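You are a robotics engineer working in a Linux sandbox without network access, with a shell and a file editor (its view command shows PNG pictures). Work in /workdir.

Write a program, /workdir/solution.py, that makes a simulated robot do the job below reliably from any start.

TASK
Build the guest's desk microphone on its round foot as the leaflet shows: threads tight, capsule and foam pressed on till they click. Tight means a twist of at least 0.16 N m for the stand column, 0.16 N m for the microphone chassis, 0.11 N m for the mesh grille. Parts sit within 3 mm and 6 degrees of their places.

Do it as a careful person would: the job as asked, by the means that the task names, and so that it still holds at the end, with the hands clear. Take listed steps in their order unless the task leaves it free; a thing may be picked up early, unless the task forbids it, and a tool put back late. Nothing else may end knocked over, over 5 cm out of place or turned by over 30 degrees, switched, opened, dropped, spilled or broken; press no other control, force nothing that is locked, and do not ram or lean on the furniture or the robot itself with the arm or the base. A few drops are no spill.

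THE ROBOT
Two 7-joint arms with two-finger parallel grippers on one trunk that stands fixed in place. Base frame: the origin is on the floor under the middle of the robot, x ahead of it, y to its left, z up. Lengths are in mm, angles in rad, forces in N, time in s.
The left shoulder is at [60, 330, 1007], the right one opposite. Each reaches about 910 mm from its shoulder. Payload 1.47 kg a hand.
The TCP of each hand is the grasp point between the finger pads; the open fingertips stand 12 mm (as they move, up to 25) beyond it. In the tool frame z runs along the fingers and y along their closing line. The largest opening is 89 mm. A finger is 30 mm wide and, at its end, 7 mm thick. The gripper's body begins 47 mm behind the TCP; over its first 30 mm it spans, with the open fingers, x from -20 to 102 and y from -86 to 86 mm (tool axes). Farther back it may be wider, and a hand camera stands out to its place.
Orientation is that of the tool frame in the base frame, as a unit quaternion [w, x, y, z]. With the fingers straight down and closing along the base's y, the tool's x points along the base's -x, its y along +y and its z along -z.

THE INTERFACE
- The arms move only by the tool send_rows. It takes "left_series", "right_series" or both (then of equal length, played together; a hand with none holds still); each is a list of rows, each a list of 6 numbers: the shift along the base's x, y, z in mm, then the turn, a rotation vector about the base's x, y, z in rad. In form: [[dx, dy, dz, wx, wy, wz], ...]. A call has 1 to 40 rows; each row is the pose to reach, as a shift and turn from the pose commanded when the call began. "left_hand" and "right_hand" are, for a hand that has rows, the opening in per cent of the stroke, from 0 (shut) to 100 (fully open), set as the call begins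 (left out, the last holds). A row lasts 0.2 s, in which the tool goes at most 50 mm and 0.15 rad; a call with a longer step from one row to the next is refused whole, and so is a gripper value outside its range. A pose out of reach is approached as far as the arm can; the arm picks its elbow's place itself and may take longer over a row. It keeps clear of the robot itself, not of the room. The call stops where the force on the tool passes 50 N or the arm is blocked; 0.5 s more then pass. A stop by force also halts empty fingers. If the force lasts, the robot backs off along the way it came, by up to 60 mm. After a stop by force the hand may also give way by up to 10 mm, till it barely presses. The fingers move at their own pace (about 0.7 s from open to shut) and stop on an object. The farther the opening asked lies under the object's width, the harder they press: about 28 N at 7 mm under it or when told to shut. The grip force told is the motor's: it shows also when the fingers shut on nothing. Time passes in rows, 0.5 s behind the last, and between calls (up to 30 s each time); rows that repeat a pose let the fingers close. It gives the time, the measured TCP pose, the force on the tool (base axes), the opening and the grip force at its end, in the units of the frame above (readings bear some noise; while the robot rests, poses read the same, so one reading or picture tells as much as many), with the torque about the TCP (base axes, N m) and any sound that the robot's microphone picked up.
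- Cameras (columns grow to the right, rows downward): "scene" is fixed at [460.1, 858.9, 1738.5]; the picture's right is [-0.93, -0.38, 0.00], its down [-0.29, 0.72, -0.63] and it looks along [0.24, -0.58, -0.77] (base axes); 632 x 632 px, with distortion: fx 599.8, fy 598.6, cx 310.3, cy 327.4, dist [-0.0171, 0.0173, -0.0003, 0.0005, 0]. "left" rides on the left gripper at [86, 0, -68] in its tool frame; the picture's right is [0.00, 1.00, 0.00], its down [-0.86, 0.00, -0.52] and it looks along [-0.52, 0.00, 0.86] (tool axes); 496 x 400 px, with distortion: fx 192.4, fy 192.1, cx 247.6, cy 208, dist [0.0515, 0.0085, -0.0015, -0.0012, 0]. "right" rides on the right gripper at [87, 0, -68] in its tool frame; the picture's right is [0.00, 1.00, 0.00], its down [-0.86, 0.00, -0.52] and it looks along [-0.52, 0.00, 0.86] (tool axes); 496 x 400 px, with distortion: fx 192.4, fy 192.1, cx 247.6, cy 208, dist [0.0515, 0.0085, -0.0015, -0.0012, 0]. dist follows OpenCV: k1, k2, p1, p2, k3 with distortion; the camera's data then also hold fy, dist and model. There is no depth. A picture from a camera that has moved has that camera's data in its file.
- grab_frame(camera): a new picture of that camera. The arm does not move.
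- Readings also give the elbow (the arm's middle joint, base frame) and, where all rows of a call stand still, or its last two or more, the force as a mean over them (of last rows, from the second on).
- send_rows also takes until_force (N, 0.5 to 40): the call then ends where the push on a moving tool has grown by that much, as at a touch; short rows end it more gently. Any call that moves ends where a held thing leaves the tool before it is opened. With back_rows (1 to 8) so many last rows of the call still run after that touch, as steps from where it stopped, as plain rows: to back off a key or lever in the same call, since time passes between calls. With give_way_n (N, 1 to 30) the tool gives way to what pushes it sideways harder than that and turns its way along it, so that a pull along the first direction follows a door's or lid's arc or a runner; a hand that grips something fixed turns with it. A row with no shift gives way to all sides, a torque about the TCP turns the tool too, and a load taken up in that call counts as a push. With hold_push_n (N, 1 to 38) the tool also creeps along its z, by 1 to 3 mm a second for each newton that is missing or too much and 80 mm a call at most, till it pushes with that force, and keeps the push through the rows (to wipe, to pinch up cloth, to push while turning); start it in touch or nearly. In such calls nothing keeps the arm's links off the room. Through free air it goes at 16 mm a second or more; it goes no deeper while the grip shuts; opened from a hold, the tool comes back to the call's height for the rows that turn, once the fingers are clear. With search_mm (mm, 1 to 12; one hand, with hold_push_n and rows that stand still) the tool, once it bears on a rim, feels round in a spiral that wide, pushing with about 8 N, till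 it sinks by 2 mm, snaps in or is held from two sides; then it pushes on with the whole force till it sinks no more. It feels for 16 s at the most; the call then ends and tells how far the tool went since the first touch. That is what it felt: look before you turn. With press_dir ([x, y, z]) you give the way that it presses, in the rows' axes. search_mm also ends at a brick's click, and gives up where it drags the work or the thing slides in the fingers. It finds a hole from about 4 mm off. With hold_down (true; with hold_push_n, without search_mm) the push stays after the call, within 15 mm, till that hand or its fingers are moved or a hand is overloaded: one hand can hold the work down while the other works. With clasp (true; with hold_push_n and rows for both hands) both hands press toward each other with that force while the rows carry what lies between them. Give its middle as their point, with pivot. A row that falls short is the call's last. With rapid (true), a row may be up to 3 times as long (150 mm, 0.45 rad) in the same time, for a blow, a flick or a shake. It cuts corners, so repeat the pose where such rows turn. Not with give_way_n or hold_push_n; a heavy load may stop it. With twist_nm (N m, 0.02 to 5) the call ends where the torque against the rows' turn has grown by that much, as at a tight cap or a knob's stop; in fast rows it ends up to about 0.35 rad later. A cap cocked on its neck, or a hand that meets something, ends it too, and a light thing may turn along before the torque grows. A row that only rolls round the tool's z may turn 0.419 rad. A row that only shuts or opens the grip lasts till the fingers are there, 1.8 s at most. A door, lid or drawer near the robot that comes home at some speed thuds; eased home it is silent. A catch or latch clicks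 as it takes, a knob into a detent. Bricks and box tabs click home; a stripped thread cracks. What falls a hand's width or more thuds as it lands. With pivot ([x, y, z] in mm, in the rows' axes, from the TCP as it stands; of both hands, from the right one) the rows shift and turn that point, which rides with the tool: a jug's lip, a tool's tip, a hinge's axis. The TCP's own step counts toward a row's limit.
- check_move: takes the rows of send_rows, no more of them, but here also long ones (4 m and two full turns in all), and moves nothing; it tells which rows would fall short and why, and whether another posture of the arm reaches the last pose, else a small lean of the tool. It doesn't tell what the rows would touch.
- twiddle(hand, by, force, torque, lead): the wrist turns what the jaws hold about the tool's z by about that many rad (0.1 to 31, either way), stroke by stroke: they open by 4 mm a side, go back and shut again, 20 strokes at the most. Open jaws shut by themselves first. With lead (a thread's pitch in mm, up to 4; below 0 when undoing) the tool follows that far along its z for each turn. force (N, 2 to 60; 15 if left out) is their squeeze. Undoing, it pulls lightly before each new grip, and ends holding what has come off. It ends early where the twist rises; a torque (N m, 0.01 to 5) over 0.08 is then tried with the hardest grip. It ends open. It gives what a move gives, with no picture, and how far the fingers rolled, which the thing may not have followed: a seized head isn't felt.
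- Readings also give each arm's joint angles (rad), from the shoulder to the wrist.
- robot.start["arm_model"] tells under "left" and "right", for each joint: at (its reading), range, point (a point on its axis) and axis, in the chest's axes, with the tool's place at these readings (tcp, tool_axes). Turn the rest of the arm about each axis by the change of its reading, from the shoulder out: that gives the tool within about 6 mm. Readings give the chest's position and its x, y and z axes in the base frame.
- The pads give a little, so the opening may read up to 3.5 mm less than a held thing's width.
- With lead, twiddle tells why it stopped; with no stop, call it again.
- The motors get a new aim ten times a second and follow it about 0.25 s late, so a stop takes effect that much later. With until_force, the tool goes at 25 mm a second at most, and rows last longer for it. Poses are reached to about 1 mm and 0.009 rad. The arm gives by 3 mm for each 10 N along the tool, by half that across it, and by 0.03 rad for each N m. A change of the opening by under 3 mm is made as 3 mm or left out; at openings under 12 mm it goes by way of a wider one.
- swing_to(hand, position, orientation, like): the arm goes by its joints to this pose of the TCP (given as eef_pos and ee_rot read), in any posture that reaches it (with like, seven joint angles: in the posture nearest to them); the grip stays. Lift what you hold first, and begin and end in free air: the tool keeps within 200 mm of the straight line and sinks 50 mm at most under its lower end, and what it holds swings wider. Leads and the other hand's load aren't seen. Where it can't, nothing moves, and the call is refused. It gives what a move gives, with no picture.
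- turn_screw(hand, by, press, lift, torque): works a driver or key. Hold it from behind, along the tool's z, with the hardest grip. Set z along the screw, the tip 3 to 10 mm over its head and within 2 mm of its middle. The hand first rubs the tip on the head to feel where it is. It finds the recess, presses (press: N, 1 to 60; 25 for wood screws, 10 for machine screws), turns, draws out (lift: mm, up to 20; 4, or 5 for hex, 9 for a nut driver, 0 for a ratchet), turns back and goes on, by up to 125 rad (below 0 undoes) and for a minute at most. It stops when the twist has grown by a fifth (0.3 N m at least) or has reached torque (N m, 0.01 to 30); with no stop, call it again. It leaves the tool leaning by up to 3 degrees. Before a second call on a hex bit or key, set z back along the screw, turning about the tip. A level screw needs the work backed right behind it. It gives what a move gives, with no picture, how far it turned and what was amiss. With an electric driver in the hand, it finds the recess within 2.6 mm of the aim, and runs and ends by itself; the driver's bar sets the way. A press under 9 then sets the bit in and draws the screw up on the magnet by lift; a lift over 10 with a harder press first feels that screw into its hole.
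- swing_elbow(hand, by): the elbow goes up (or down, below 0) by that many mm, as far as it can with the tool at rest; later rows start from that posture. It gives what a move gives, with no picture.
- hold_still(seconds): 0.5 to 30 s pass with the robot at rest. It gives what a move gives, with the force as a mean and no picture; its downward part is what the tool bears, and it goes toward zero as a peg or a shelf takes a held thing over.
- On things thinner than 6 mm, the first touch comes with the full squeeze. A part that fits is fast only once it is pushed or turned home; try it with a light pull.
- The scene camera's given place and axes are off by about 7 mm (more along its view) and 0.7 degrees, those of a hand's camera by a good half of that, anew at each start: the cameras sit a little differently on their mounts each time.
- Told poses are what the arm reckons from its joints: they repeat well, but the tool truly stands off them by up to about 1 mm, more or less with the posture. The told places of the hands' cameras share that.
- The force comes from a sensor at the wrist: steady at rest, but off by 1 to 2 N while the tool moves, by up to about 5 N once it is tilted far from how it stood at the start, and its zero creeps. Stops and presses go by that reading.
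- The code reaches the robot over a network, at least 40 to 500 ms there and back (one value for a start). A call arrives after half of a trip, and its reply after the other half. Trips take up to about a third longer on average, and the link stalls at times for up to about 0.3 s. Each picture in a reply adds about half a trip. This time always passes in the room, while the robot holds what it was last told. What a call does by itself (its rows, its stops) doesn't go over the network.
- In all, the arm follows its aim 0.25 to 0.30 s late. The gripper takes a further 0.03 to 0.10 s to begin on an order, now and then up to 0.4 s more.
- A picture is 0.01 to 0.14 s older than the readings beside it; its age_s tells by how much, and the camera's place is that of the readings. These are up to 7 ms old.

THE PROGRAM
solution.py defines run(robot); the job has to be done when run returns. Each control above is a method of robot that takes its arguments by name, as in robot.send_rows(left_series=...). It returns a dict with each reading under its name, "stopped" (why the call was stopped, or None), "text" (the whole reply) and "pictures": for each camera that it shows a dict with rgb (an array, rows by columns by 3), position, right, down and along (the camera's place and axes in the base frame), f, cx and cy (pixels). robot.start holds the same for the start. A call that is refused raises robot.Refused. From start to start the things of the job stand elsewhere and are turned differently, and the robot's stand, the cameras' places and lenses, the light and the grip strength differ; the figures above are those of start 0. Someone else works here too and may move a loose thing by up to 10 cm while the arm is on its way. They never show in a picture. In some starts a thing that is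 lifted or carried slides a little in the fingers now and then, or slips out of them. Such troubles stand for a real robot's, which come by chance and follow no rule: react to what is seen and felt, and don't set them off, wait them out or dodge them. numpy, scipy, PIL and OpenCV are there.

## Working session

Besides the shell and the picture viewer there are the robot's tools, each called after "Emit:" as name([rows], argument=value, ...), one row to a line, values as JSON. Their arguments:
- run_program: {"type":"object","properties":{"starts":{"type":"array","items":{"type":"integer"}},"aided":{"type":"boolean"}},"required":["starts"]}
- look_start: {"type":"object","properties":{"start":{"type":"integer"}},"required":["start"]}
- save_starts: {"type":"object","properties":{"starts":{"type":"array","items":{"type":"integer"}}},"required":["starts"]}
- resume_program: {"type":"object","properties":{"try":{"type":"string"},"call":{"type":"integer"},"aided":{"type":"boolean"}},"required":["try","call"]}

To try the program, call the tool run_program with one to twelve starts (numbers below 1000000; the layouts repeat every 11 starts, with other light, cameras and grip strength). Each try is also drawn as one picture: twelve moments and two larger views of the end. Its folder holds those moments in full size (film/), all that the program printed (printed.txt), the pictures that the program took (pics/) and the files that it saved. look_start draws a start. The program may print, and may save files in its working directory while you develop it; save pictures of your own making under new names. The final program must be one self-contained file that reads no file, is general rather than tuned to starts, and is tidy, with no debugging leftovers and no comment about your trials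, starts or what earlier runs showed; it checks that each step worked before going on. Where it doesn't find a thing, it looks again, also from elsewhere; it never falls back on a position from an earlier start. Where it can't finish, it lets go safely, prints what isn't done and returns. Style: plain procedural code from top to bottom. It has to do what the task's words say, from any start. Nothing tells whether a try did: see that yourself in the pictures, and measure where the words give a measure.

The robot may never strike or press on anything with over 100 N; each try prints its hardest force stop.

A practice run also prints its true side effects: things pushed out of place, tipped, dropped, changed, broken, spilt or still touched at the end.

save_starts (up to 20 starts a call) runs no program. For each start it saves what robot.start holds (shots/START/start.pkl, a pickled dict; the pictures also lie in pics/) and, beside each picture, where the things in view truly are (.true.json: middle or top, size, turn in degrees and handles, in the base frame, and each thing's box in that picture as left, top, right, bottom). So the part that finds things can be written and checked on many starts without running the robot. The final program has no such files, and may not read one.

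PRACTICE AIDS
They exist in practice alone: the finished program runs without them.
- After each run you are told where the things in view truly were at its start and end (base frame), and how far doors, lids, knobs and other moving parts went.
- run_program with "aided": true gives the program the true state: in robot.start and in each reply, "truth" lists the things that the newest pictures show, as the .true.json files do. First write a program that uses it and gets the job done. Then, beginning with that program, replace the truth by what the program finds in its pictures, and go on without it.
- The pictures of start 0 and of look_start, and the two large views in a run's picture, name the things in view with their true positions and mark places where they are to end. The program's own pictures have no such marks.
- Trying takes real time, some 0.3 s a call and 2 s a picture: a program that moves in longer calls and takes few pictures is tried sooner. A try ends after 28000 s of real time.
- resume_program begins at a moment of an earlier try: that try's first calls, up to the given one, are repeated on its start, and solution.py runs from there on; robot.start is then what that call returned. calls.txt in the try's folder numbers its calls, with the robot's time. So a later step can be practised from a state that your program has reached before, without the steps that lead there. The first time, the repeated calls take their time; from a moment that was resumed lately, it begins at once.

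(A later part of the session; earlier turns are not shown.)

View /workdir/w/t047.png

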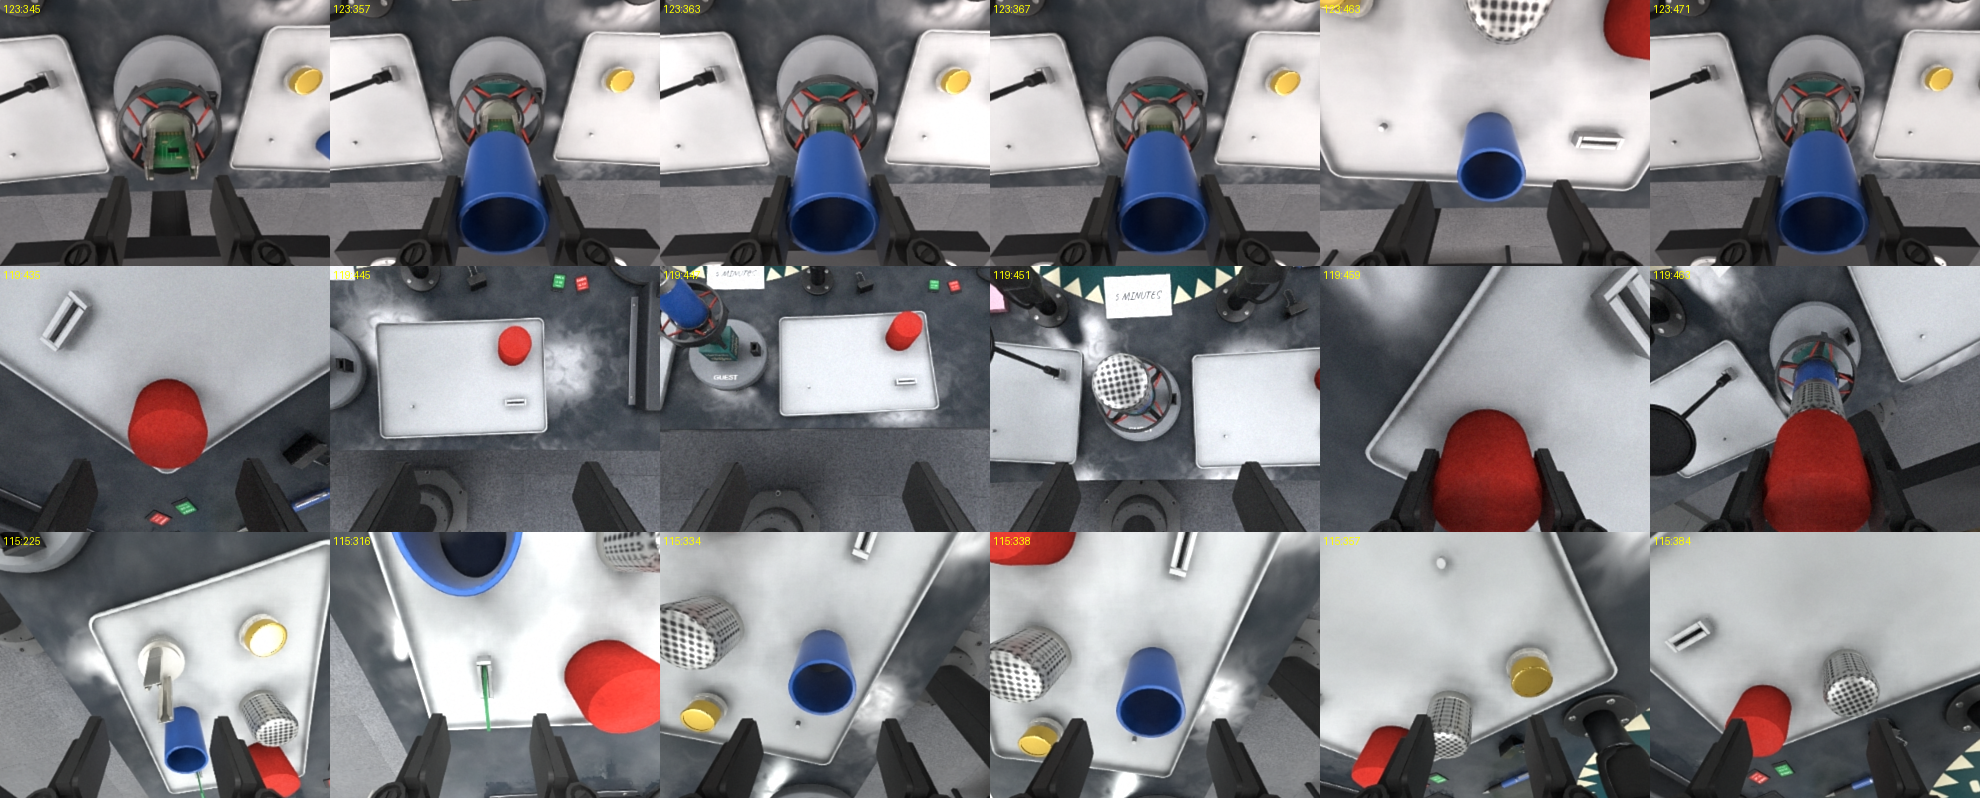

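View /workdir/w/e047.png

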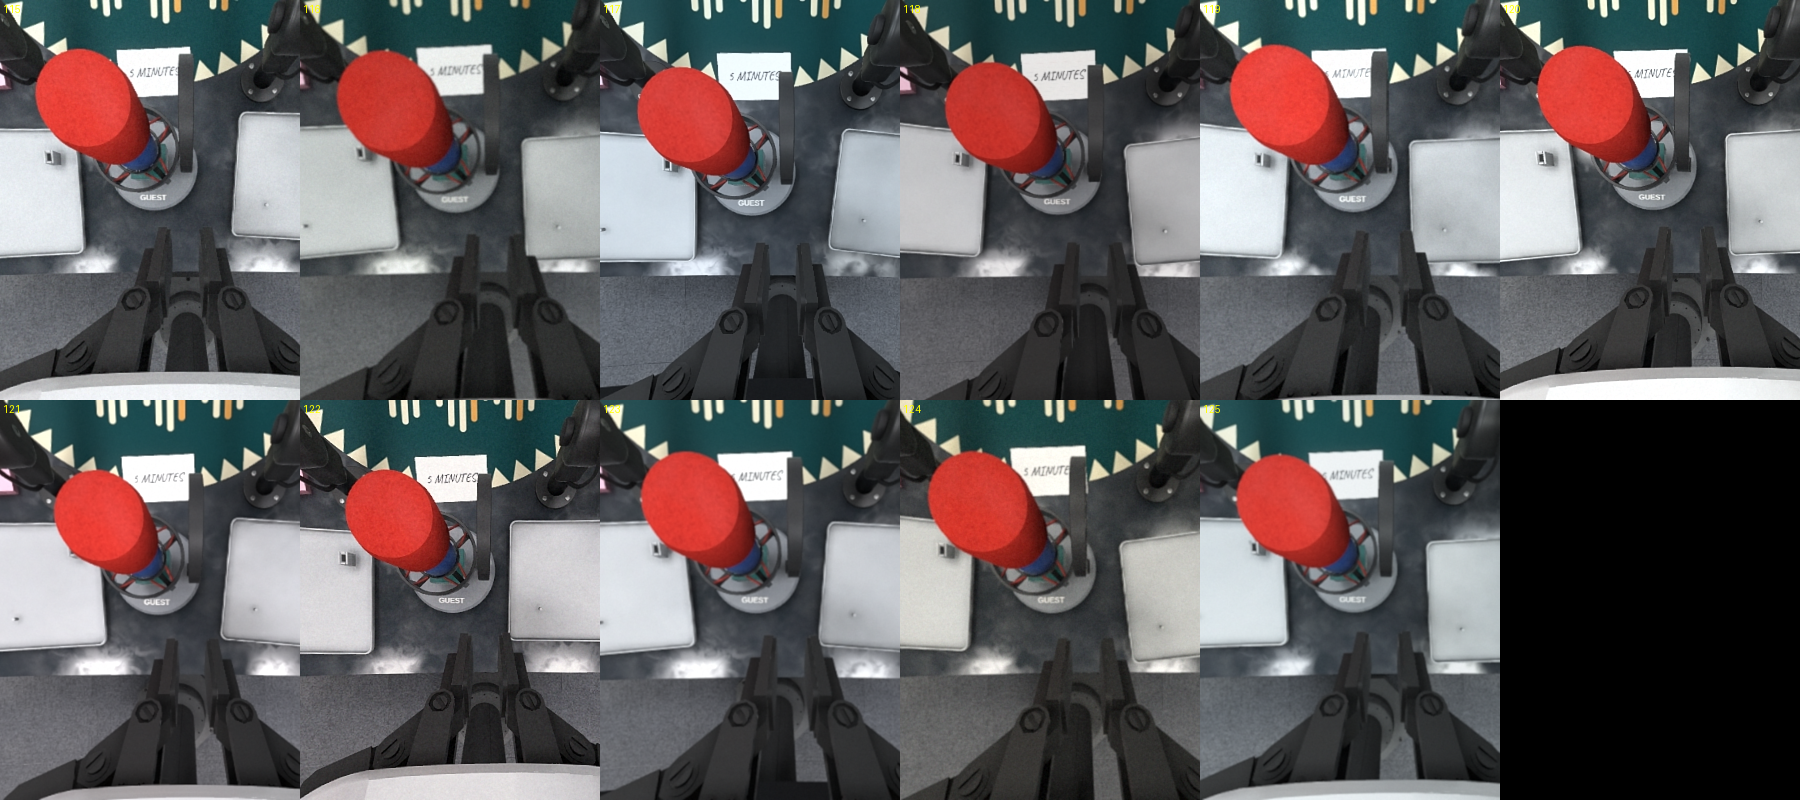

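```bash
cd /workdir && cmp solution.py runs/047_start125/solution.py && cmp solution.py final_v11.py && echo "delivered file = tested file"; grep -c -i -E "open\(|truth|pickle|imwrite|debug|trial" solution.py; grep -E "^(import|from) " solution.py; rm -rf __pycache__
```

```text
delivered file = tested file
0
import re
import cv2
import numpy as np
from scipy.spatial.transform import Rotation
```

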